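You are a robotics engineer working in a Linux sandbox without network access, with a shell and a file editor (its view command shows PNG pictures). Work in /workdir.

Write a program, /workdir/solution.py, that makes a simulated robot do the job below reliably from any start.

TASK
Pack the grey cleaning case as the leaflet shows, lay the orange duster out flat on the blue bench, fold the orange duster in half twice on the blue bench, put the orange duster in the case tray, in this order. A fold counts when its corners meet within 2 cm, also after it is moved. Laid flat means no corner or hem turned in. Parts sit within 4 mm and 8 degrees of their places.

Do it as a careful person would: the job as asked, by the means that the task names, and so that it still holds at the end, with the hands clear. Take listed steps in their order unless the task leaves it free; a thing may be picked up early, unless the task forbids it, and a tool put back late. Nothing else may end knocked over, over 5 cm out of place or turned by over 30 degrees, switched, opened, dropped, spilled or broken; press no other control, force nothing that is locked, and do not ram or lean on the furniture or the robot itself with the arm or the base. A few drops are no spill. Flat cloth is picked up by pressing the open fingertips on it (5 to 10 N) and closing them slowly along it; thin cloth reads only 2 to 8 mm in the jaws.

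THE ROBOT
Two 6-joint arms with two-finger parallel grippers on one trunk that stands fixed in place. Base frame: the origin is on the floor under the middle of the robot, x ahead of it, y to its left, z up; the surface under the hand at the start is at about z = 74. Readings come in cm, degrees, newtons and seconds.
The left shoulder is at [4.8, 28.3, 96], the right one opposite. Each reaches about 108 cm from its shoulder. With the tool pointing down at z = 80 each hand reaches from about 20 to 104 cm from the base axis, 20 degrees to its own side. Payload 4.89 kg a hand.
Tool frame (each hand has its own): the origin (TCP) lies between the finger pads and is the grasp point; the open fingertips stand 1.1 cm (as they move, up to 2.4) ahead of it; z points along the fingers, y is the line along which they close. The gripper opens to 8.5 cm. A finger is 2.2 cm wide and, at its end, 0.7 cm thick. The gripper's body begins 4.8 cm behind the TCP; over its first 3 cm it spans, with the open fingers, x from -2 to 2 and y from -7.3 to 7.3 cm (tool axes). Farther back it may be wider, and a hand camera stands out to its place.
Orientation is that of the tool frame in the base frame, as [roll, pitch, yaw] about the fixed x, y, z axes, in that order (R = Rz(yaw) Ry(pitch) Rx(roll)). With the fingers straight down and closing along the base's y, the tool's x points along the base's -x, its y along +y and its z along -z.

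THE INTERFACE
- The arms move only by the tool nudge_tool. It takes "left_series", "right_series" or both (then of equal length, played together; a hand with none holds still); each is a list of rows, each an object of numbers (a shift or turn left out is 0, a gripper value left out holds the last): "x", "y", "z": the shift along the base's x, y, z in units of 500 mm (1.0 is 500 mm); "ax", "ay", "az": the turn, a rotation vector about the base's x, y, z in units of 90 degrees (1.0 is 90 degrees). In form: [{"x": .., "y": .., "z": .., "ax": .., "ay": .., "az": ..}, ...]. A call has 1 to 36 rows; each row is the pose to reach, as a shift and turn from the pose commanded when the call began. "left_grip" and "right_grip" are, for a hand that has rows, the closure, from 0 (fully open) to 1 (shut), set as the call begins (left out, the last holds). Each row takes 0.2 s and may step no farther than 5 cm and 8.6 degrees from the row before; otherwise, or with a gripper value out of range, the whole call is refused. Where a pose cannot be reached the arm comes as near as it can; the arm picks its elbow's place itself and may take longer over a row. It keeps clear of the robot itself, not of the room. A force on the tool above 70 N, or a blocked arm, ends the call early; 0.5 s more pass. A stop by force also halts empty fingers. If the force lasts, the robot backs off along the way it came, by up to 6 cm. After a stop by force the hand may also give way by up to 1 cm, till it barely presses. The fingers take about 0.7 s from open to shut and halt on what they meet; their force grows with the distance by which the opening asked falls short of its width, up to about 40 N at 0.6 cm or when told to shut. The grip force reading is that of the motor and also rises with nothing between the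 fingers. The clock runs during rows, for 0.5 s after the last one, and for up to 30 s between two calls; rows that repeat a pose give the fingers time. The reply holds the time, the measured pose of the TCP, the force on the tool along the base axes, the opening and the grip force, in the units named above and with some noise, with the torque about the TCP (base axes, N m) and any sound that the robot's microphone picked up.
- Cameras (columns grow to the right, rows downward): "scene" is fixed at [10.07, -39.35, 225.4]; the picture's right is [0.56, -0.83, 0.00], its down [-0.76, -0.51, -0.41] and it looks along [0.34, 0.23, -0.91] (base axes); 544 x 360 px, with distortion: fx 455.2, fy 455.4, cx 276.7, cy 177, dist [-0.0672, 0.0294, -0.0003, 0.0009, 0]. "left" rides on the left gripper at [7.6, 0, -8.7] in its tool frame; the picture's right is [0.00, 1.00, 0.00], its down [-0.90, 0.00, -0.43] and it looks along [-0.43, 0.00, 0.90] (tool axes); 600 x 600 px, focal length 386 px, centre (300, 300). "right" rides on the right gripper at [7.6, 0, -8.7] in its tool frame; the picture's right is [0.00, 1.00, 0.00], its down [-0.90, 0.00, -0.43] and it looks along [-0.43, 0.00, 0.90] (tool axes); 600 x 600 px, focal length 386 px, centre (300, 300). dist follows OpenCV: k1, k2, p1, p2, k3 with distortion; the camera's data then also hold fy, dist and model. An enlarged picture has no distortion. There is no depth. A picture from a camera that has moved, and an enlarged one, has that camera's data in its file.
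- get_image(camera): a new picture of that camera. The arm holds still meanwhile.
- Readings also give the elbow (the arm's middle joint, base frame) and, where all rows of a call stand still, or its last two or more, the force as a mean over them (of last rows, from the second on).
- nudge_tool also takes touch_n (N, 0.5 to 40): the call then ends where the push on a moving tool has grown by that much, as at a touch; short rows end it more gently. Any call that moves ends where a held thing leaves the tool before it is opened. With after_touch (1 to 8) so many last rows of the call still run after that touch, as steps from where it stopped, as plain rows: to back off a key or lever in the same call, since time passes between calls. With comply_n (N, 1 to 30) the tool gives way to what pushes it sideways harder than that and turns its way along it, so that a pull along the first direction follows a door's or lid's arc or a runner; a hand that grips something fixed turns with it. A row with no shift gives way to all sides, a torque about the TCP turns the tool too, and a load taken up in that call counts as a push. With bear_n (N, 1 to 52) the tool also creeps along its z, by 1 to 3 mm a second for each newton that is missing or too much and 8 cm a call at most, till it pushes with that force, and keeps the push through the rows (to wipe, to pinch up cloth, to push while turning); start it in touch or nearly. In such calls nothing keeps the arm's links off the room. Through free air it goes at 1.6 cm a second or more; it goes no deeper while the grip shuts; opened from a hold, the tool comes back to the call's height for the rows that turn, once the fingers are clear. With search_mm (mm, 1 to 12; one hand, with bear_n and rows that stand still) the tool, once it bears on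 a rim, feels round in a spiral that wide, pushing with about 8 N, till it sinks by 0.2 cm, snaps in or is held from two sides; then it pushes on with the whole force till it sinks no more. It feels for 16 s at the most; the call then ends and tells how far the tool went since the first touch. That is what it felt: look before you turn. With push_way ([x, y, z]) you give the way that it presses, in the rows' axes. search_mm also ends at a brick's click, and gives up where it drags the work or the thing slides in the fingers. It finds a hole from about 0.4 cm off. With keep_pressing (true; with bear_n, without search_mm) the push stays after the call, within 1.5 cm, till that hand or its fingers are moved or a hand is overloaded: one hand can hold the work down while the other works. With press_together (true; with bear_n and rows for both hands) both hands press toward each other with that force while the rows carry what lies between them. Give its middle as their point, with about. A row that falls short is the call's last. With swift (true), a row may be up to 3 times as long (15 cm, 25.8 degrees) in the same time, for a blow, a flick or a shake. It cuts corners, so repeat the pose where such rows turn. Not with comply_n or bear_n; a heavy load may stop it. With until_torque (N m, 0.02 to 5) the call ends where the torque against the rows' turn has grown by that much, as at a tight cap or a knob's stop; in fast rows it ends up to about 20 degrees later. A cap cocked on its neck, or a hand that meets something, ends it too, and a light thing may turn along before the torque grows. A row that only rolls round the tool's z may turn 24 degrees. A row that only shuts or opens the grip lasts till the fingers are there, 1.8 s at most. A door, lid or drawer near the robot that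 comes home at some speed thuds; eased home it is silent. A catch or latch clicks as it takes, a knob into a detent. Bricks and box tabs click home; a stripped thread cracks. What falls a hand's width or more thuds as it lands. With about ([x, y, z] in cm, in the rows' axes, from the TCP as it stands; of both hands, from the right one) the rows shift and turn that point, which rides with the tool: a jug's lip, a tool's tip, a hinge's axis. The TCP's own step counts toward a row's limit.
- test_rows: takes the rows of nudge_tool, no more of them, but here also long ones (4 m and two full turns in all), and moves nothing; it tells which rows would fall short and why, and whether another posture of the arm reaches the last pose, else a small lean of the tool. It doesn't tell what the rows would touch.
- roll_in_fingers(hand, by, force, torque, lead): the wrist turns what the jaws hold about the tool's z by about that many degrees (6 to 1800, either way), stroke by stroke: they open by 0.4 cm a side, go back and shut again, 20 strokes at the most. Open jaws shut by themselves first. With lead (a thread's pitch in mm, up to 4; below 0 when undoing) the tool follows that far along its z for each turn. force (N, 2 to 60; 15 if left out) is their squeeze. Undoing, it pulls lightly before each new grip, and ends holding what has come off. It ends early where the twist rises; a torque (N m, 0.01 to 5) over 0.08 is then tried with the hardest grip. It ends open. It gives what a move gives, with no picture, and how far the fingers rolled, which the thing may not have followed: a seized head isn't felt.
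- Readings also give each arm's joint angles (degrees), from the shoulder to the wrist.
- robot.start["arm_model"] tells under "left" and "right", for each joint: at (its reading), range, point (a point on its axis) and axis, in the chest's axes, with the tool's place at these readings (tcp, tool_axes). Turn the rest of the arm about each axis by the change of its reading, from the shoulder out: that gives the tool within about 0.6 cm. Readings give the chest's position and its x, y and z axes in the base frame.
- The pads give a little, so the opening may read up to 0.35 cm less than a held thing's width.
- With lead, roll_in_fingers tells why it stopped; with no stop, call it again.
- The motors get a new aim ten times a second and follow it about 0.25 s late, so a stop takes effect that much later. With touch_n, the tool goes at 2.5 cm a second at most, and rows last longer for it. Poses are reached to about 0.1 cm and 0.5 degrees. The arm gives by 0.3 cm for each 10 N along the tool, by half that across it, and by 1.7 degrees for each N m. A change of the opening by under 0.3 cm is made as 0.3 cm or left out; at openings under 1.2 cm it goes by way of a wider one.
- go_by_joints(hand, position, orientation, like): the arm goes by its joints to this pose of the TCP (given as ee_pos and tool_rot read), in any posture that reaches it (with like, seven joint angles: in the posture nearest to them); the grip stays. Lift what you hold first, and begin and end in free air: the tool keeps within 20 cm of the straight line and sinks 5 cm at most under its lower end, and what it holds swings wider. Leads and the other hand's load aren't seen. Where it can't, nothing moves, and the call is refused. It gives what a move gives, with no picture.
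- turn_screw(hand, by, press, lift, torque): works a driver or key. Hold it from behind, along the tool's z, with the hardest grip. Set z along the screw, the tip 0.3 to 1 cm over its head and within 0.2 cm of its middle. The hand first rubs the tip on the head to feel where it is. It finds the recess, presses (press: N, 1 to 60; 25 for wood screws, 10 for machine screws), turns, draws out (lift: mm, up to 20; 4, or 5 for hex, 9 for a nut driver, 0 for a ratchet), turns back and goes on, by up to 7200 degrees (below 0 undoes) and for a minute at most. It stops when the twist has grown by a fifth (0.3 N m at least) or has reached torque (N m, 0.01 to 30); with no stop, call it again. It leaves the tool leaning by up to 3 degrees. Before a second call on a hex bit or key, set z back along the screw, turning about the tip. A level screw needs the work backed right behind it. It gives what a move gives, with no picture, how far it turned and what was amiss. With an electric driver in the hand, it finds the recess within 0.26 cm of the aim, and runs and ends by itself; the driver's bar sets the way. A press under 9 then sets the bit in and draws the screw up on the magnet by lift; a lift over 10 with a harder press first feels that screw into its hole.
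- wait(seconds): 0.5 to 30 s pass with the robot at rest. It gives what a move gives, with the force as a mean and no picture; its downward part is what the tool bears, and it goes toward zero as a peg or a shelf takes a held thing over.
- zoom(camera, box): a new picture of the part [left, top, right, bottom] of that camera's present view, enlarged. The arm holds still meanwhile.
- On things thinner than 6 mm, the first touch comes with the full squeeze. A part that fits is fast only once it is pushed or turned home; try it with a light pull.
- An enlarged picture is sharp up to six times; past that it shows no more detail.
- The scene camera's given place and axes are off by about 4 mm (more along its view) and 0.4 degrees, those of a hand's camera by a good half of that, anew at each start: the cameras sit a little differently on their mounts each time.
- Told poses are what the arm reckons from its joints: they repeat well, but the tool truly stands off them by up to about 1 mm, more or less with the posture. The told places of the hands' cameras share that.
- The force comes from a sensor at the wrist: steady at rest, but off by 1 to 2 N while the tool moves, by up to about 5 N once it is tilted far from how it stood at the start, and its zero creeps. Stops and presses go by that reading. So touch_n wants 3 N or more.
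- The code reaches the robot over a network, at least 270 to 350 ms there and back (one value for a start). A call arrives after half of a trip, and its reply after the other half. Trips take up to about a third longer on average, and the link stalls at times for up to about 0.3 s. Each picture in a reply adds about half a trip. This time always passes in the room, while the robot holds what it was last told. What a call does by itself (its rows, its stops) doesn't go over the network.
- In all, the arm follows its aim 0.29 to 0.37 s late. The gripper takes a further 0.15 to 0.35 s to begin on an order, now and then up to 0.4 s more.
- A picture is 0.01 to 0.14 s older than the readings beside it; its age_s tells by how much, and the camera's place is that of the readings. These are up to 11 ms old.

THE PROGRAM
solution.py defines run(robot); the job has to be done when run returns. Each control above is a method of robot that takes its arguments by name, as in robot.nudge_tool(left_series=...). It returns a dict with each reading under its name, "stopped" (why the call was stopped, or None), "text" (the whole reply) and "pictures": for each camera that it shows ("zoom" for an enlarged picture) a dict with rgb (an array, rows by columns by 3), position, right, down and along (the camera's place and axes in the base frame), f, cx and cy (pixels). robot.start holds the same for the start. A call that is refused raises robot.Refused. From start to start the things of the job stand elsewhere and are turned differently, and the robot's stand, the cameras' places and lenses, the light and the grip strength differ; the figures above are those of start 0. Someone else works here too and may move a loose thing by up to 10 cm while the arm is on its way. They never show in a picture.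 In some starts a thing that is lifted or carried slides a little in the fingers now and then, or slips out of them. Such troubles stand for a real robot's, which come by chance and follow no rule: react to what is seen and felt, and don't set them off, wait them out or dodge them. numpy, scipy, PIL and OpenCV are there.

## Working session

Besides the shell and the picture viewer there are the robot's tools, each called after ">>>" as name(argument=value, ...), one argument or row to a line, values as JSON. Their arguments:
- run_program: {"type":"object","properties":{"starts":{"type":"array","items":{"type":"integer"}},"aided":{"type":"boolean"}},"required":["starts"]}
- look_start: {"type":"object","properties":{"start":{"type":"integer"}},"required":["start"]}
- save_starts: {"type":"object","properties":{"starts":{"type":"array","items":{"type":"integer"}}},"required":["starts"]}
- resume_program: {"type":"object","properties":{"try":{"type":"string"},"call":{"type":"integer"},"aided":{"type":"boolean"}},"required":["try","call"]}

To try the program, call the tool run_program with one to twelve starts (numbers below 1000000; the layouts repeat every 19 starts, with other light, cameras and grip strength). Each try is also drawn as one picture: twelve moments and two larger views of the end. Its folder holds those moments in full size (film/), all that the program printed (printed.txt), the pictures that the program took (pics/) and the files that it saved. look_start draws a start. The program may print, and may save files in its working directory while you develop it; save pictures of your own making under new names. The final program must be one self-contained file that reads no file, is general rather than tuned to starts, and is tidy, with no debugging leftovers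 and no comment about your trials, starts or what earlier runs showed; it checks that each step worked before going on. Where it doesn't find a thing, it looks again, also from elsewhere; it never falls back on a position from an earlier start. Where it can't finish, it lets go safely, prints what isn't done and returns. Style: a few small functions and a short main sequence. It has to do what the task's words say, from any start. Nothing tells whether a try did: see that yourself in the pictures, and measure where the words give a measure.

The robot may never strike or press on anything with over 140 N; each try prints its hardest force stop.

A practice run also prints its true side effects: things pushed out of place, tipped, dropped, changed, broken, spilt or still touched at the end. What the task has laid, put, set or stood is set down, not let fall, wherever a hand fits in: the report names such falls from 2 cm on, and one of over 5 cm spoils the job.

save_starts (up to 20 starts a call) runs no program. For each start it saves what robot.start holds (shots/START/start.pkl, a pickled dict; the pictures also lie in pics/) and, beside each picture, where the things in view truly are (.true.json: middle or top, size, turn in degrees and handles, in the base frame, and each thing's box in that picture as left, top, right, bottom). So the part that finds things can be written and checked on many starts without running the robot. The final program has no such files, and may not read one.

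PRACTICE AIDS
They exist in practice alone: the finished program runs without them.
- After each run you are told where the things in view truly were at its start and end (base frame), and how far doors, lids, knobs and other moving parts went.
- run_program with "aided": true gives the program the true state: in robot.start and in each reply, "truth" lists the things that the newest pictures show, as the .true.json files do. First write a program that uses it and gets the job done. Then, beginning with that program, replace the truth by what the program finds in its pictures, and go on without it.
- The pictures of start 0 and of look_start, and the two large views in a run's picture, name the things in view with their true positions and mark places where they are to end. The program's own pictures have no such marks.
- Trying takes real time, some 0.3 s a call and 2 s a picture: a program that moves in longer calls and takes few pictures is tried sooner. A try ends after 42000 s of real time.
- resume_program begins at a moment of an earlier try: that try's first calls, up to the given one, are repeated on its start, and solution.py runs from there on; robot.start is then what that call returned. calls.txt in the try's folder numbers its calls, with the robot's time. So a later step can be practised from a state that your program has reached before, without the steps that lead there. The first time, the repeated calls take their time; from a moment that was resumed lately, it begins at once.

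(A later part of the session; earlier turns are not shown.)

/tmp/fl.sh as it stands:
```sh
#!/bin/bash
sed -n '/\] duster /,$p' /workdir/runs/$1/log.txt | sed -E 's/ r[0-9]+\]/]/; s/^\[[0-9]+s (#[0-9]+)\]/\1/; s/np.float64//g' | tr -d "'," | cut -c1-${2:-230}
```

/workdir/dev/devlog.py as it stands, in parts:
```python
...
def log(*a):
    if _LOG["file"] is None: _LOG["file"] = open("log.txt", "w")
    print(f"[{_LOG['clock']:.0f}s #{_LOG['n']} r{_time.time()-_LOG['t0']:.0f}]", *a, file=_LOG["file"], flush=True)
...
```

>>> run_program(
  starts=[28,25,34,30,19,20,23,24,26,27,32,36],
  aided=true,
)

```text
start 28: the program ran to its end; ended at 986 s after 378 calls; force stops 0; side effects: none; picture: runs/052_start28/film.png
truly, at the start (base frame, cm): contact cleaner can middle [37.2, 42.9, 80.2], turned -151.0 degrees; swab tube middle [47.3, 30.1, 78.4], turned 97.0 degrees; polish jar middle [48.7, -7.9, 76.7], turned -124.0 degrees; dusting brush middle [36.9, 19.3, 74.8], turned -76.0 degrees; spirit bottle middle [40.2, 3.6, 78.1], turned 159.0 degrees; dial oil vial middle [36.3, -4.8, 77.9], turned -75.0 degrees; orange duster middle [63.4, 23.4, 75.8], its own corners [[58.1, 24.2, 74.1], [58.5, 13.0, 74.3], [62.9, 25.0, 76.2], [71.5, 34.2, 74.2]], 26% lying open; blue bench top [64.8, -8.5, 74.0], turned -90.0 degrees; case tray top [44.7, -39.0, 74.4], turned -90.0 degrees; grey cleaning case middle [48.3, -39.0, 75.8], turned -90.0 degrees; leaflet middle [79.0, -42.1, 87.3], turned -78.0 degrees
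truly, at the end (base frame, cm): contact cleaner can middle [58.6, -29.3, 80.8], turned -151.0 degrees; swab tube middle [58.7, -33.9, 79.0], turned 67.0 degrees; polish jar middle [58.7, -38.3, 77.4], turned -124.0 degrees; dusting brush middle [58.7, -42.4, 80.7], turned -90.0 degrees; spirit bottle middle [58.7, -45.9, 78.7], turned 159.0 degrees; dial oil vial middle [58.6, -49.5, 78.5], turned -76.0 degrees; orange duster middle [45.0, -38.7, 74.9], its own corners [[40.4, -47.6, 74.7], [41.0, -47.9, 74.7], [37.7, -45.4, 74.5], [36.8, -43.6, 74.7]], 28% lying open; blue bench top [64.8, -8.5, 74.0], turned -90.0 degrees; case tray top [44.7, -39.0, 74.4], turned -90.0 degrees; grey cleaning case middle [48.3, -39.0, 75.8], turned -90.0 degrees; leaflet middle [79.0, -42.1, 87.3], turned -78.0 degrees

start 25: the program ran to its end; ended at 1012 s after 399 calls; force stops 0; side effects: none; picture: runs/052_start25/film.png
truly, at the start (base frame, cm): contact cleaner can middle [70.4, 41.8, 80.2], turned 47.0 degrees; swab tube middle [66.6, 11.9, 78.4], turned 165.0 degrees; polish jar middle [56.5, 39.6, 76.7], turned -58.0 degrees; dusting brush middle [69.3, 27.7, 74.8], turned -85.0 degrees; spirit bottle middle [58.3, 20.2, 78.1], turned -130.0 degrees; dial oil vial middle [63.1, 1.7, 77.9], turned -122.0 degrees; orange duster middle [79.5, 34.2, 76.2], its own corners [[73.8, 33.9, 74.1], [78.8, 23.9, 74.1], [74.2, 30.8, 76.8], [86.4, 45.2, 74.1]], 23% lying open; blue bench top [84.8, -3.5, 74.0], turned -90.0 degrees; case tray top [64.7, -34.0, 74.4], turned -90.0 degrees; grey cleaning case middle [68.3, -34.0, 75.8], turned -90.0 degrees
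truly, at the end (base frame, cm): contact cleaner can middle [78.7, -24.4, 80.8], turned 92.0 degrees; swab tube middle [78.6, -29.0, 79.0], turned 165.0 degrees; polish jar middle [78.7, -33.3, 77.4], turned -57.0 degrees; dusting brush middle [78.7, -37.4, 80.7], turned -90.0 degrees; spirit bottle middle [78.7, -40.9, 78.7], turned -130.0 degrees; dial oil vial middle [78.5, -44.6, 78.5], turned -122.0 degrees; orange duster middle [64.7, -33.9, 74.8], its own corners [[57.3, -40.3, 74.7], [59.4, -39.3, 74.6], [57.7, -41.1, 74.5], [57.9, -41.2, 74.7]], 27% lying open; blue bench top [84.8, -3.5, 74.0], turned -90.0 degrees; case tray top [64.7, -34.0, 74.4], turned -90.0 degrees; grey cleaning case middle [68.3, -34.0, 75.8], turned -90.0 degrees; leaflet middle [99.9, -34.1, 87.3], turned -96.0 degrees

start 34: the program ran to its end; ended at 1136 s after 423 calls; force stops 0; side effects: ck cloth is still touched; picture: runs/052_start34/film.png
truly, at the start (base frame, cm): contact cleaner can middle [67.4, -4.0, 80.2], turned 37.0 degrees; swab tube middle [68.7, 8.8, 78.4], turned 114.0 degrees; polish jar middle [58.1, 38.5, 76.7], turned 47.0 degrees; dusting brush middle [56.8, 18.7, 74.8], turned -98.0 degrees; spirit bottle middle [69.2, 31.4, 78.1], turned -158.0 degrees; dial oil vial middle [67.0, 13.5, 77.9], turned -61.0 degrees; orange duster middle [81.1, 23.1, 75.9], its own corners [[77.1, 23.9, 74.1], [84.1, 16.5, 74.1], [77.0, 20.4, 79.8], [84.5, 35.8, 74.5]], 23% lying open; blue bench top [84.8, -8.5, 74.0], turned -90.0 degrees; case tray top [64.7, -39.0, 74.4], turned -90.0 degrees; grey cleaning case middle [68.3, -39.0, 75.8], turned -90.0 degrees
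truly, at the end (base frame, cm): contact cleaner can middle [78.7, -29.3, 80.8], turned 36.0 degrees; swab tube middle [78.7, -34.0, 79.0], turned 113.0 degrees; polish jar middle [78.7, -38.2, 77.4], turned 46.0 degrees; dusting brush middle [78.7, -42.3, 80.7], turned -90.0 degrees; spirit bottle middle [78.7, -45.8, 78.7], turned -158.0 degrees; dial oil vial middle [78.7, -49.5, 78.5], turned -60.0 degrees; orange duster middle [68.5, 9.6, 74.2], its own corners [[53.7, 24.5, 74.1], [83.3, 23.4, 74.1], [83.1, -5.1, 74.4], [53.7, -4.5, 74.1]], 98% lying open; blue bench top [84.8, -8.5, 74.0], turned -90.0 degrees; case tray top [64.7, -39.0, 74.4], turned -90.0 degrees; grey cleaning case middle [68.3, -39.0, 75.8], turned -90.0 degrees
not done: the duster does not lie flat

start 30: the program ran to its end; ended at 438 s after 197 calls; force stops 0; side effects: none; picture: runs/052_start30/film.png
truly, at the start (base frame, cm): contact cleaner can middle [53.3, 28.5, 80.2], turned 115.0 degrees; swab tube middle [57.6, -3.9, 78.4], turned -156.0 degrees; polish jar middle [53.9, 8.9, 76.7], turned 18.0 degrees; dusting brush middle [62.6, 19.9, 74.8], turned -67.0 degrees; spirit bottle middle [69.9, 38.0, 78.1], turned 137.0 degrees; dial oil vial middle [56.1, -8.8, 77.9], turned -98.0 degrees; orange duster middle [75.5, 21.9, 76.3], its own corners [[70.4, 20.7, 74.1], [76.4, 11.8, 74.1], [75.9, 14.3, 79.2], [80.3, 35.0, 74.1]], 22% lying open; blue bench top [79.8, -13.5, 74.0], turned -90.0 degrees; case tray top [59.7, -44.0, 74.4], turned -90.0 degrees; grey cleaning case middle [63.3, -44.0, 75.8], turned -90.0 degrees
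truly, at the end (base frame, cm): contact cleaner can middle [73.5, -34.4, 80.8], turned 70.0 degrees; polish jar middle [73.7, -43.2, 77.3], turned 18.0 degrees; dusting brush middle [48.7, -30.6, 74.8], turned 35.0 degrees; spirit bottle middle [69.9, 38.0, 78.1], turned 137.0 degrees; dial oil vial middle [56.1, -8.8, 77.9], turned -98.0 degrees; orange duster middle [75.5, 21.9, 76.3], its own corners [[70.4, 20.7, 74.1], [76.4, 11.8, 74.1], [75.9, 14.3, 79.2], [80.3, 35.0, 74.1]], 22% lying open; blue bench top [79.8, -13.5, 74.0], turned -90.0 degrees; case tray top [59.7, -44.0, 74.4], turned -90.0 degrees; grey cleaning case middle [63.3, -44.0, 75.8], turned -90.0 degrees
not done: the dusting brush is not packed

start 19: the program ran to its end; ended at 1086 s after 410 calls; force stops 0; side effects: none; picture: runs/052_start19/film.png
truly, at the start (base frame, cm): contact cleaner can middle [36.7, 38.3, 80.2], turned 99.0 degrees; swab tube middle [36.3, 12.9, 78.4], turned 127.0 degrees; polish jar middle [40.7, -2.4, 76.7], turned -133.0 degrees; dusting brush middle [48.4, 22.5, 74.8], turned -128.0 degrees; spirit bottle middle [43.9, 13.0, 78.1], turned -72.0 degrees; dial oil vial middle [49.8, -7.9, 77.9], turned -105.0 degrees; orange duster middle [60.5, 21.0, 75.8], its own corners [[56.3, 20.9, 74.1], [57.4, 9.4, 74.7], [54.6, 17.8, 76.2], [69.0, 28.8, 74.1]], 22% lying open; blue bench top [69.8, -13.5, 74.0], turned -90.0 degrees; case tray top [49.7, -44.0, 74.4], turned -90.0 degrees; leaflet middle [87.8, -42.9, 87.3], turned -101.0 degrees; grey cleaning case middle [53.3, -44.0, 75.8], turned -90.0 degrees
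truly, at the end (base frame, cm): contact cleaner can middle [63.7, -34.4, 80.8], turned -156.0 degrees; swab tube middle [63.6, -39.0, 79.0], turned 172.0 degrees; polish jar middle [63.6, -43.3, 77.4], turned -133.0 degrees; dusting brush middle [63.6, -47.4, 80.7], turned -90.0 degrees; spirit bottle middle [63.6, -50.9, 78.7], turned -72.0 degrees; dial oil vial middle [63.5, -54.6, 78.5], turned -104.0 degrees; orange duster middle [49.7, -43.5, 74.9], its own corners [[42.7, -50.1, 75.1], [44.7, -51.0, 76.2], [43.9, -51.2, 75.5], [46.3, -49.2, 74.5]], 28% lying open; blue bench top [69.8, -13.5, 74.0], turned -90.0 degrees; case tray top [49.7, -44.0, 74.4], turned -90.0 degrees; grey cleaning case middle [53.3, -44.0, 75.8], turned -90.0 degrees

start 20: the program ran to its end; ended at 742 s after 291 calls; force stops 0; side effects: ck cloth is still touched; picture: runs/052_start20/film.png
truly, at the start (base frame, cm): contact cleaner can middle [49.5, 24.0, 80.2], turned -93.0 degrees; swab tube middle [60.4, 14.9, 78.4], turned -42.0 degrees; polish jar middle [41.0, 25.6, 76.7], turned 8.0 degrees; dusting brush middle [50.6, 35.9, 74.8], turned -91.0 degrees; spirit bottle middle [42.7, 39.6, 78.1], turned -165.0 degrees; dial oil vial middle [40.6, 17.8, 77.9], turned -119.0 degrees; orange duster middle [66.6, 31.3, 76.0], its own corners [[61.9, 30.1, 74.1], [69.9, 23.9, 74.1], [62.1, 25.6, 79.4], [71.8, 44.1, 74.3]], 24% lying open; blue bench top [69.8, 1.5, 74.0], turned -90.0 degrees; case tray top [49.7, -29.0, 74.4], turned -90.0 degrees; grey cleaning case middle [53.3, -29.0, 75.8], turned -90.0 degrees; leaflet middle [86.7, -23.3, 87.3], turned -72.0 degrees
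truly, at the end (base frame, cm): contact cleaner can middle [63.5, -19.5, 80.8], turned -138.0 degrees; swab tube middle [63.5, -24.1, 79.0], turned -43.0 degrees; polish jar middle [63.4, -28.4, 77.4], turned 7.0 degrees; dusting brush middle [63.2, -32.5, 80.7], turned -91.0 degrees; spirit bottle middle [63.1, -36.0, 78.7], turned -30.0 degrees; dial oil vial middle [63.1, -39.7, 78.5], turned -120.0 degrees; orange duster middle [53.6, 17.6, 74.1], its own corners [[39.0, 32.4, 74.7], [39.7, 3.8, 76.0], [68.2, 2.7, 74.1], [68.5, 32.3, 74.1]], 100% lying open; blue bench top [69.8, 1.5, 74.0], turned -90.0 degrees; case tray top [49.4, -28.9, 74.4], turned -91.0 degrees; grey cleaning case middle [53.0, -28.9, 75.8], turned -91.0 degrees; leaflet middle [86.7, -23.3, 87.3], turned -72.0 degrees
not done: the duster does not lie flat

start 23: the program ran to its end; ended at 1033 s after 387 calls; force stops 0; side effects: none; picture: runs/052_start23/film.png
truly, at the start (base frame, cm): contact cleaner can middle [41.2, 48.8, 80.2], turned 16.0 degrees; swab tube middle [57.1, 14.3, 78.4], turned 71.0 degrees; polish jar middle [53.2, 8.3, 76.7], turned 114.0 degrees; dusting brush middle [52.2, 35.9, 74.8], turned -76.0 degrees; spirit bottle middle [44.1, 38.8, 78.1], turned 20.0 degrees; dial oil vial middle [54.1, 27.3, 77.9], turned -90.0 degrees; orange duster middle [65.6, 38.1, 76.1], its own corners [[61.2, 39.3, 74.1], [64.4, 28.3, 74.1], [59.3, 35.7, 76.6], [73.4, 48.2, 74.5]], 20% lying open; blue bench top [69.8, 1.5, 74.0], turned -90.0 degrees; case tray top [49.7, -29.0, 74.4], turned -90.0 degrees; leaflet middle [79.4, -28.3, 87.3], turned -91.0 degrees; grey cleaning case middle [53.3, -29.0, 75.8], turned -90.0 degrees
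truly, at the end (base frame, cm): swab tube middle [63.8, -23.3, 79.0], turned 71.0 degrees; polish jar middle [63.8, -27.6, 77.4], turned 114.0 degrees; dusting brush middle [63.7, -31.6, 80.7], turned -91.0 degrees; spirit bottle middle [63.7, -35.3, 78.7], turned 155.0 degrees; orange duster middle [44.0, 18.4, 73.5], its own corners [[34.6, 33.1, 68.4], [32.6, 5.1, 69.7], [58.0, 3.6, 74.3], [58.1, 32.9, 74.1]], 84% lying open; blue bench top [69.8, 1.5, 74.0], turned -90.0 degrees; grey cleaning case middle [53.4, -28.2, 75.8], turned -91.0 degrees
not done: the duster does not lie flat

start 24: the program ran to its end; ended at 788 s after 315 calls; force stops 0; side effects: none; picture: runs/052_start24/film.png
truly, at the start (base frame, cm): contact cleaner can middle [65.4, 51.2, 80.2], turned 158.0 degrees; swab tube middle [65.3, 19.1, 78.4], turned 90.0 degrees; polish jar middle [48.8, 25.1, 76.7], turned 86.0 degrees; dusting brush middle [54.9, 38.2, 74.8], turned -110.0 degrees; spirit bottle middle [63.1, 9.5, 78.1], turned -180.0 degrees; dial oil vial middle [65.3, 24.9, 77.9], turned -127.0 degrees; orange duster middle [72.8, 34.3, 76.2], its own corners [[67.3, 34.0, 74.1], [72.2, 23.7, 74.1], [67.5, 34.7, 78.0], [78.5, 45.2, 74.1]], 20% lying open; blue bench top [79.8, 1.5, 74.0], turned -90.0 degrees; case tray top [59.7, -29.0, 74.4], turned -90.0 degrees; grey cleaning case middle [63.3, -29.0, 75.8], turned -90.0 degrees
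truly, at the end (base frame, cm): contact cleaner can middle [73.6, -19.3, 80.8], turned 162.0 degrees; dial oil vial middle [73.6, -39.5, 78.5], turned -141.0 degrees; orange duster middle [53.5, 18.1, 73.4], its own corners [[44.0, 3.3, 68.0], [66.1, 5.0, 74.1], [67.4, 33.1, 74.5], [44.2, 31.9, 68.0]], 82% lying open; blue bench top [79.8, 1.5, 74.0], turned -90.0 degrees; case tray top [59.7, -29.0, 74.4], turned -90.0 degrees; grey cleaning case middle [63.3, -29.0, 75.8], turned -90.0 degrees
not done: the duster does not lie flat

start 26: the program ran to its end; ended at 1041 s after 402 calls; force stops 0; side effects: ck cloth is still touched; picture: runs/052_start26/film.png
truly, at the start (base frame, cm): contact cleaner can middle [44.6, 37.1, 80.2], turned 149.0 degrees; swab tube middle [46.9, 2.7, 78.4], turned -166.0 degrees; polish jar middle [62.2, 43.2, 76.7], turned -166.0 degrees; dusting brush middle [54.9, 20.3, 74.8], turned -118.0 degrees; spirit bottle middle [54.6, 6.5, 78.1], turned 24.0 degrees; dial oil vial middle [46.7, 14.8, 77.9], turned -79.0 degrees; orange duster middle [64.7, 29.7, 75.8], its own corners [[59.8, 30.9, 74.1], [63.5, 21.6, 74.1], [65.0, 20.3, 76.6], [71.5, 43.4, 74.1]], 26% lying open; blue bench top [74.8, -3.5, 74.0], turned -90.0 degrees; case tray top [54.7, -34.0, 74.4], turned -90.0 degrees; grey cleaning case middle [58.3, -34.0, 75.8], turned -90.0 degrees
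truly, at the end (base frame, cm): contact cleaner can middle [68.6, -23.6, 80.8], turned -91.0 degrees; dusting brush middle [68.5, -36.7, 80.7], turned -90.0 degrees; spirit bottle middle [68.7, -40.3, 78.7], turned 23.0 degrees; dial oil vial middle [68.7, -43.8, 78.5], turned -78.0 degrees; orange duster middle [60.2, 13.5, 74.2], its own corners [[45.5, 28.2, 74.5], [46.5, 0.0, 76.1], [74.7, -1.0, 75.2], [72.4, 25.8, 74.1]], 98% lying open; blue bench top [74.8, -3.5, 74.0], turned -90.0 degrees; case tray top [54.7, -33.3, 74.4], turned -90.0 degrees; leaflet middle [88.5, -29.1, 87.3], turned -94.0 degrees; grey cleaning case middle [58.3, -33.3, 75.8], turned -90.0 degrees
not done: the duster does not lie flat

start 27: the program ran to its end; ended at 852 s after 323 calls; force stops 0; side effects: none; picture: runs/052_start27/film.png
truly, at the start (base frame, cm): contact cleaner can middle [57.0, 30.1, 80.2], turned 4.0 degrees; swab tube middle [57.6, 1.8, 78.4], turned -130.0 degrees; polish jar middle [56.9, 40.9, 76.7], turned 18.0 degrees; dusting brush middle [65.6, 30.0, 74.8], turned -78.0 degrees; spirit bottle middle [71.0, 39.5, 78.1], turned 9.0 degrees; dial oil vial middle [58.2, -4.0, 77.9], turned -83.0 degrees; orange duster middle [79.9, 22.9, 75.6], its own corners [[75.7, 23.4, 74.1], [78.6, 13.8, 74.1], [72.0, 23.4, 74.1], [89.0, 33.4, 74.1]], 23% lying open; blue bench top [84.8, -8.5, 74.0], turned -90.0 degrees; case tray top [64.7, -39.0, 74.4], turned -90.0 degrees; grey cleaning case middle [68.3, -39.0, 75.8], turned -90.0 degrees
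truly, at the end (base frame, cm): contact cleaner can middle [78.5, -29.4, 80.8], turned 139.0 degrees; dial oil vial middle [78.5, -49.6, 78.5], turned -83.0 degrees; orange duster middle [58.9, 10.8, 73.4], its own corners [[49.3, -3.8, 68.1], [50.3, 24.5, 68.3], [72.7, 25.8, 74.1], [72.7, -3.4, 74.8]], 83% lying open; blue bench top [84.8, -8.5, 74.0], turned -90.0 degrees; case tray top [64.7, -39.0, 74.4], turned -90.0 degrees
not done: the duster does not lie flat

start 32: the program ran to its end; ended at 953 s after 367 calls; force stops 0; side effects: none; picture: runs/052_start32/film.png
truly, at the start (base frame, cm): contact cleaner can middle [58.9, 35.0, 80.2], turned 18.0 degrees; swab tube middle [56.2, 27.0, 78.4], turned 159.0 degrees; polish jar middle [45.7, 19.7, 76.7], turned -148.0 degrees; dusting brush middle [51.7, 16.1, 74.8], turned -84.0 degrees; spirit bottle middle [56.1, -7.3, 78.1], turned 91.0 degrees; dial oil vial middle [57.7, 18.1, 77.9], turned -113.0 degrees; orange duster middle [73.0, 18.7, 75.9], its own corners [[67.6, 18.4, 74.1], [73.0, 9.3, 74.1], [84.5, 14.0, 74.1], [77.0, 29.7, 74.1]], 29% lying open; blue bench top [74.8, -8.5, 74.0], turned -90.0 degrees; case tray top [54.7, -39.0, 74.4], turned -90.0 degrees; grey cleaning case middle [58.3, -39.0, 75.8], turned -90.0 degrees; leaflet middle [92.5, -40.6, 87.3], turned -78.0 degrees
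truly, at the end (base frame, cm): contact cleaner can middle [68.7, -29.4, 80.8], turned 4.0 degrees; swab tube middle [68.6, -33.9, 79.0], turned -81.0 degrees; polish jar middle [68.6, -38.3, 77.4], turned -73.0 degrees; dusting brush middle [68.6, -42.2, 80.7], turned -90.0 degrees; spirit bottle middle [68.6, -45.9, 78.7], turned 90.0 degrees; dial oil vial middle [68.5, -49.5, 78.5], turned -113.0 degrees; orange duster middle [54.4, -38.3, 74.9], its own corners [[46.2, -43.5, 74.5], [47.9, -44.5, 75.1], [47.5, -45.9, 74.8], [48.5, -45.8, 74.7]], 27% lying open; blue bench top [74.8, -8.5, 74.0], turned -90.0 degrees; case tray top [54.7, -39.0, 74.4], turned -90.0 degrees; grey cleaning case middle [58.3, -39.0, 75.8], turned -90.0 degrees; leaflet middle [92.5, -40.6, 87.3], turned -78.0 degrees

start 36: the program ran to its end; ended at 1323 s after 486 calls; force stops 0; side effects: none; picture: runs/052_start36/film.png
truly, at the start (base frame, cm): contact cleaner can middle [51.4, 42.6, 80.2], turned 162.0 degrees; swab tube middle [37.9, 1.3, 78.4], turned -147.0 degrees; polish jar middle [46.6, 19.4, 76.7], turned -84.0 degrees; dusting brush middle [54.4, 27.5, 74.8], turned -80.0 degrees; spirit bottle middle [44.6, 4.9, 78.1], turned 101.0 degrees; dial oil vial middle [54.9, 9.5, 77.9], turned -126.0 degrees; orange duster middle [67.5, 29.3, 76.2], its own corners [[62.0, 29.3, 74.1], [65.4, 18.4, 74.7], [67.1, 25.5, 83.3], [72.6, 41.9, 74.4]], 25% lying open; blue bench top [69.8, -3.5, 74.0], turned -90.0 degrees; case tray top [49.7, -34.0, 74.4], turned -90.0 degrees; grey cleaning case middle [53.3, -34.0, 75.8], turned -90.0 degrees; leaflet middle [89.5, -29.0, 87.3], turned -79.0 degrees
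truly, at the end (base frame, cm): contact cleaner can middle [63.2, -24.2, 80.8], turned 176.0 degrees; swab tube middle [63.0, -28.8, 79.0], turned -129.0 degrees; polish jar middle [63.0, -33.1, 77.4], turned -69.0 degrees; dusting brush middle [63.0, -37.1, 80.7], turned -91.0 degrees; spirit bottle middle [63.0, -40.7, 78.7], turned 100.0 degrees; dial oil vial middle [62.9, -44.4, 78.5], turned -126.0 degrees; orange duster middle [48.8, -33.6, 74.9], its own corners [[41.4, -39.3, 74.5], [41.9, -39.0, 76.6], [43.1, -41.8, 74.5], [43.3, -42.0, 74.5]], 28% lying open; blue bench top [69.8, -3.5, 74.0], turned -90.0 degrees; case tray top [49.1, -33.7, 74.4], turned -91.0 degrees; grey cleaning case middle [52.7, -33.7, 75.8], turned -91.0 degrees
```

```bash
cd /workdir/runs; cat > /tmp/seq.py <<'E'
import sys,re,glob
for run in sorted(glob.glob(f'/workdir/runs/{sys.argv[1]}_*')):
    out=[]
    for l in open(run+'/log.txt'):
        n=re.search(r'#(\d+)',l)[1]; b=l.split('] ',1)[1]
        if b.startswith('duster'):
            m=re.search(r"'open', ([\d.]+)",b); out.append(m[1] if m else b.split()[1])
        elif b.startswith('hem') and len(b)>14: out.append('h')
        elif b.startswith('worst'): out.append('W'+'/'.join(x for x in re.findall(r'\d+\.\d?',b) if float(x)>1.1))
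        elif b.startswith('REC'): p=b.split(); out.append(f'<{p[2]} {p[3] if p[2]!="flat" else ""}#{n}>')
        elif b.startswith('FAILED') and out: out.append('F('+b[12:24]+')#'+n)
        elif b.startswith('STOP') and out: out.append('S#'+n)
        elif b.startswith('pinched'):
            g=re.findall(r"\], ([\d.]+),",b)
            if any(float(x)<0.135 for x in g): out.append('x')
    print(run[-2:],' '.join(out))
E
python3 /tmp/seq.py 052
```

```text
19 0.22 0.32 0.48 h x 0.46 h 0.59 h 0.86 h 0.87 h 0.81 1.0 <flat #226> 0.5 <one 1.5#243> 0.27 <two 1.9#256> 0.29 <tray 4.1#271> 0.29 0.34 0.56 h 0.69 h 0.74 h 0.88 h 0.81 0.99 <flat #363> 0.5 <one 1.5#380> 0.27 <two 7.1#395> 0.28 <tray 3.8#410>
20 0.24 0.29 0.31 0.56 h 0.85 h 0.8 0.99 W1.7 0.83 1.0 W1.8 0.83 0.99 W1.6 0.84 1.0 W1.5 0.84
23 0.2 0.5 h 0.74 h 0.77 0.99 <flat #181> 0.49 <one 2.5#198> 0.26 <two 4.0#212> S#219 F(duster slipp)#219 0.26 0.26 0.45 h 0.96 W1.8 0.81 0.97 W1.8 0.83 0.98 W1.5 0.83 0.98 W1.5 0.83 0.98 W1.6 0.83 0.98 W1.5
24 0.2 0.47 h 0.47 h 0.83 h 0.8 1.0 W1.5 0.81 1.0 W1.5 0.82 1.0 W1.5 0.82 1.0 W1.6 0.81 1.0 W1.5
25 0.23 0.39 h 0.63 h 0.87 h 0.93 W1.8 0.83 1.0 <flat #237> 0.53 <one 0.5#254> 0.26 <two 3.1#270> 0.25 <tray 2.6#287> 0.25 0.42 h x 0.5 h 0.85 h 0.82 1.0 <flat #353> 0.52 <one 2.8#370> 0.27 <two 3.6#384> 0.27 <tray 2.5#399>
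26 0.26 0.34 0.74 h 0.9 W1.2/1.4 0.8 0.98 <flat #193> 0.52 <one 7.0#210> 0.3 <two 4.2#224> 0.31 <tray 8.6#241> 0.31 0.31 0.26 0.58 h 0.59 h 0.71 h 0.89 W2.8 0.8 0.98 W2. 0.82 0.98 W1.9/2.2 0.8 0.98 W1.8/2.3 0.82
27 0.23 0.36 0.39 h 0.58 h x 0.49 h 0.46 h S#218 F(hands do not)#218 0.46 0.43 h 0.35 0.53 h 0.61 h 0.91 W2./2.2 0.78 1.0 W1.8
28 0.26 0.5 h x 0.47 h 0.82 h 0.78 0.99 <flat #223> 0.49 <one 0.8#240> 0.25 <two 1.5#254> 0.26 <tray 2.1#269> 0.26 0.3 0.38 h 0.81 h 0.79 1.0 <flat #332> 0.5 <one 1.1#349> 0.29 <two 8.9#363> 0.28 <tray 6.0#378>
30 
32 0.29 0.42 h x 0.39 h 0.5 h 0.82 h 0.8 0.98 <flat #211> 0.5 <one 1.5#228> 0.26 <two 2.3#244> 0.27 <tray 2.9#261> 0.27 0.28 0.57 h 0.89 h 0.79 0.98 <flat #320> 0.51 <one 1.7#337> 0.27 <two 3.5#350> 0.27 <tray 3.3#367>
34 0.23 0.41 h x x 0.84 h 0.79 1.0 <flat #196> 0.53 <one 2.2#213> 0.27 <two 2.9#227> 0.28 <tray 2.8#244> 0.28 0.37 x 0.35 0.45 h x 0.6 h 0.53 h 0.48 h 0.62 x 0.48 h 0.43 h 0.77 h 0.8 0.98 W1.6 0.8
36 0.25 0.32 0.33 0.52 h 0.78 h 0.81 1.0 <flat #202> 0.51 <one 2.1#219> 0.27 <two 2.8#235> 0.26 <tray 1.3#250> 0.26 0.31 0.41 h 0.41 h S#289 x x x F(fingers did )#299 0.41 h x x x F(fingers did )#315 0.42 h x x 0.69 h 0.78 x 0.6 h 0.61 h 0.81 h 0.89 W1.5/1.7 0.76 0.98 <flat #440> 0.5 <one 2.3#457> 0.27 <two 3.0#471> 0.28 <tray 3.9#486>
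```

```bash
cd /workdir/runs; for s in 19 23 25 26 28 34; do echo "== $s"; /tmp/fl.sh 052_start$s 200 | awk '/REC . flat/{p=1} p&&!/duster|overhang|taut/{print} /REC . tray|FAILED/{p=0}' | sed -E 's/\(\[[^]]*\] //g; s/(left|right): //g; s/False/-/g; s/True/w/g' | head -$([ $s = 19 ] && echo 24 || echo 12); done
```

```text
== 19
#226 REC 0 flat 0 0 [[68.2 24.6 0.1] [38.8 25.2 0.1] [38.3 -4.0 1.1] [67.9 -4.3 0.7]]
#232 pinched {0.25 29.5 w) 0.25 30.0 w)}
#235 hang [0.25 0.25] [[76.7 24.9 2.2] [76.5 24.6 1.6] [76.0 -4.4 1.7] [77.9 -4.4 1.7]]
#243 REC 0 one 1.5 2 [[62.1 24.8 0.2] [62.3 24.5 0.1] [62.2 -4.8 0.1] [62.2 -4.3 1.5]]
#246 pinched {0.4 29.7 -) 0.4 29.6 -)}
#248 hang [0.35 0.35] [[62.0 -6.8 3.2] [61.7 -7.2 2.8] [61.6 -7.1 3.2] [60.3 -7.4 4.5]]
#256 REC 0 two 1.9 6 [[46.1 -7.3 0.6] [46.4 -7.3 0.4] [46.2 -7.1 0.2] [44.5 -7.6 0.1]]
#262 clamped 1.32 29.8
#264 hang 0.35 [[43.0 -61.3 4.1] [44.1 -62.6 1.3] [43.9 -61.9 1.6] [45.2 -60.2 1.6]]
#271 REC 0 tray 4.1 6 [[41.3 -47.4 0.5] [43.5 -50.8 1.2] [43.6 -50.7 1.0] [44.2 -50.1 0.5]]
#363 REC 1 flat 0 0 [[68.2 24.9 0.1] [39.0 24.8 0.1] [38.7 -4.0 0.9] [68.0 -4.3 0.8]]
#369 pinched {0.25 30.2 -) 0.25 29.8 w)}
#372 hang [0.25 0.25] [[76.5 25.0 2.0] [76.4 24.5 1.9] [76.1 -4.2 1.8] [78.1 -4.2 1.8]]
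#380 REC 1 one 1.5 2 [[62.2 24.8 1.3] [60.9 24.1 1.1] [62.0 -4.5 0.1] [62.2 -4.4 1.4]]
#385 pinched {0.35 29.9 w) 0.72 19.0 -)}
#387 hang [0.35 0.4] [[61.3 -8.4 3.2] [63.0 -7.0 2.2] [60.2 -7.2 2.1] [58.4 -7.0 3.1]]
#395 REC 1 two 7.1 6 [[46.2 -8.7 0.1] [47.0 -6.9 1.5] [47.1 -7.4 0.7] [41.1 -3.8 0.1]]
#401 clamped 0.53 29.3
#403 hang 0.35 [[44.0 -61.5 2.0] [44.5 -63.7 1.7] [45.3 -60.7 1.1] [47.5 -58.1 2.3]]
#410 REC 1 tray 3.8 6 [[42.7 -50.1 1.1] [44.7 -51.0 2.2] [43.9 -51.2 1.5] [46.3 -49.2 0.5]]
== 23
#181 REC 0 flat 0 0 [[39.2 5.1 0.1] [67.6 4.0 2.4] [70.8 32.4 0.1] [41.5 34.4 0.1]]
#187 pinched {0.23 43.7 w) 0.21 44.1 w)}
#190 hang [0.23 0.21] [[76.7 4.0 1.4] [78.4 5.2 2.0] [77.2 33.9 1.7] [76.9 33.5 1.7]]
#198 REC 0 one 2.5 2 [[62.1 4.0 0.1] [61.7 5.1 2.3] [62.3 34.0 0.3] [62.1 33.5 0.1]]
#202 pinched {0.36 43.5 -) 0.39 43.2 -)}
#204 hang [0.36 0.39] [[61.3 1.6 3.1] [59.7 2.4 4.0] [64.4 1.3 3.3] [64.0 2.2 3.1]]
#212 REC 0 two 4.0 6 [[46.1 1.6 0.5] [43.3 3.6 0.1] [46.4 1.2 1.1] [46.3 1.5 0.8]]
#218 clamped 3.04 37.3
#219 STOP stopped in row 4 (right hand): the held thing left the tool
== 25
#237 REC 0 flat 0 0 [[83.7 -1.9 0.1] [54.0 -2.1 0.1] [54.0 26.9 0.1] [83.5 27.3 0.6]]
#243 pinched {0.24 26.0 w) 0.24 27.3 -)}
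#246 hang [0.24 0.24] [[83.2 -1.4 1.5] [83.1 -0.7 1.8] [83.0 27.6 1.9] [83.6 28.0 1.8]]
#254 REC 0 one 0.5 2 [[67.4 -1.4 0.2] [67.1 -1.3 0.1] [66.9 27.9 0.4] [67.3 28.0 0.7]]
#260 pinched {0.35 26.9 w) 1.24 24.5 -)}
#262 hang [0.35 0.41] [[75.7 -4.2 3.4] [75.9 -2.6 3.0] [79.1 -3.9 3.4] [79.6 -4.4 3.4]]
#270 REC 0 two 3.1 6 [[60.1 -4.3 0.3] [60.5 -1.5 0.1] [61.2 -3.9 0.8] [61.2 -4.4 1.0]]
#276 clamped 0.49 8.2
#280 hang 0.32 [[57.9 -51.5 3.6] [60.3 -50.8 4.2] [58.6 -53.1 3.2] [57.9 -53.4 3.7]]
#287 REC 0 tray 2.6 6 [[57.6 -38.0 0.8] [60.2 -38.3 0.5] [58.5 -39.2 1.2] [58.0 -38.8 1.5]]
#353 REC 1 flat 0 0 [[84.7 28.0 0.1] [83.0 0.0 0.1] [55.1 -1.4 0.1] [55.2 28.1 0.5]]
#359 pinched {0.24 26.9 w) 0.24 26.5 w)}
== 26
#193 REC 0 flat 0 0 [[43.9 -0.9 0.7] [72.8 0.2 1.7] [73.3 28.4 0.3] [43.7 28.5 0.7]]
#199 pinched {0.25 30.4 w) 0.25 31.0 w)}
#202 hang [0.25 0.25] [[76.1 -2.6 6.1] [78.8 0.4 2.0] [77.8 28.3 1.6] [76.7 26.7 1.7]]
#210 REC 0 one 7.0 2 [[54.9 -3.4 0.1] [61.0 -0.4 1.6] [62.4 27.6 0.2] [62.0 25.5 0.1]]
#214 pinched {0.31 30.6 -) 0.37 31.0 -)}
#216 hang [0.28 0.31] [[63.1 4.7 0.1] [67.4 -2.6 4.2] [69.3 -3.7 3.7] [68.2 -3.2 4.9]]
#224 REC 0 two 4.2 3 [[54.6 4.5 0.3] [47.2 -2.0 0.1] [50.9 -3.9 0.1] [49.7 -3.3 0.1]]
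#230 clamped 0.47 8.4
#234 hang 0.31 [[53.1 -50.3 0.1] [47.1 -48.1 5.2] [46.9 -53.8 3.1] [47.6 -52.3 4.0]]
#241 REC 0 tray 8.6 5 [[53.9 -42.0 0.7] [49.1 -33.7 0.5] [46.1 -38.4 0.5] [47.4 -37.4 0.5]]
== 28
#223 REC 0 flat 0 0 [[36.1 -5.2 0.1] [65.3 -2.9 0.1] [63.2 25.8 0.1] [34.6 23.9 1.6]]
#229 pinched {0.2 36.9 w) 0.24 33.5 w)}
#232 hang [0.2 0.24] [[77.4 -4.4 1.4] [77.5 -4.0 1.7] [78.3 24.9 2.0] [75.3 24.5 2.3]]
#240 REC 0 one 0.8 2 [[62.2 -4.5 0.3] [62.1 -4.4 0.5] [62.1 24.6 0.8] [62.1 24.9 0.1]]
#244 pinched {0.44 36.4 -) 0.44 37.2 -)}
#246 hang [0.41 0.41] [[56.4 -6.9 2.8] [56.2 -6.8 3.3] [58.9 -7.1 3.5] [56.9 -6.5 2.9]]
#254 REC 0 two 1.5 6 [[41.2 -6.9 0.1] [40.3 -7.1 0.1] [41.3 -6.9 0.8] [41.7 -6.7 0.2]]
#260 clamped 0.44 37.2
#262 hang 0.41 [[38.9 -55.9 2.7] [39.3 -55.7 2.9] [38.4 -59.7 4.6] [39.2 -56.3 3.0]]
#269 REC 0 tray 2.1 6 [[38.5 -44.3 0.7] [38.5 -43.6 0.5] [37.5 -42.7 1.2] [38.6 -44.4 0.8]]
#332 REC 1 flat 0 0 [[33.7 -4.4 0.4] [34.4 24.7 0.4] [63.9 23.9 0.1] [63.1 -5.0 0.3]]
#338 pinched {0.24 36.8 w) 0.24 37.3 w)}
== 34
#196 REC 0 flat 0 0 [[54.1 24.1 0.1] [54.4 -5.1 0.9] [83.2 -5.8 0.1] [82.7 22.7 1.4]]
#202 pinched {0.25 31.0 w) 0.25 30.6 w)}
#205 hang [0.25 0.25] [[81.7 25.1 1.5] [81.7 -4.1 1.7] [82.9 -4.9 1.9] [84.6 23.8 2.7]]
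#213 REC 0 one 2.2 2 [[67.2 25.2 0.1] [67.0 -4.3 0.1] [66.8 -4.9 0.2] [66.3 23.8 1.6]]
#217 pinched {0.95 29.9 -) 1.05 31.0 -)}
#219 hang [0.6 0.4] [[78.4 -8.1 1.7] [77.1 -7.1 3.3] [75.9 -7.2 3.4] [80.8 -6.4 4.1]]
#227 REC 0 two 2.9 6 [[62.5 -8.6 0.1] [60.7 -7.5 0.1] [59.9 -7.8 0.1] [60.5 -7.6 1.9]]
#233 clamped 0.47 5.5
#237 hang 0.33 [[58.9 -58.2 0.9] [59.1 -56.7 1.8] [58.7 -55.6 2.5] [59.8 -59.9 3.6]]
#244 REC 0 tray 2.8 6 [[58.4 -46.2 0.8] [59.1 -45.5 0.6] [58.3 -44.2 0.5] [59.0 -44.0 2.5]]
```

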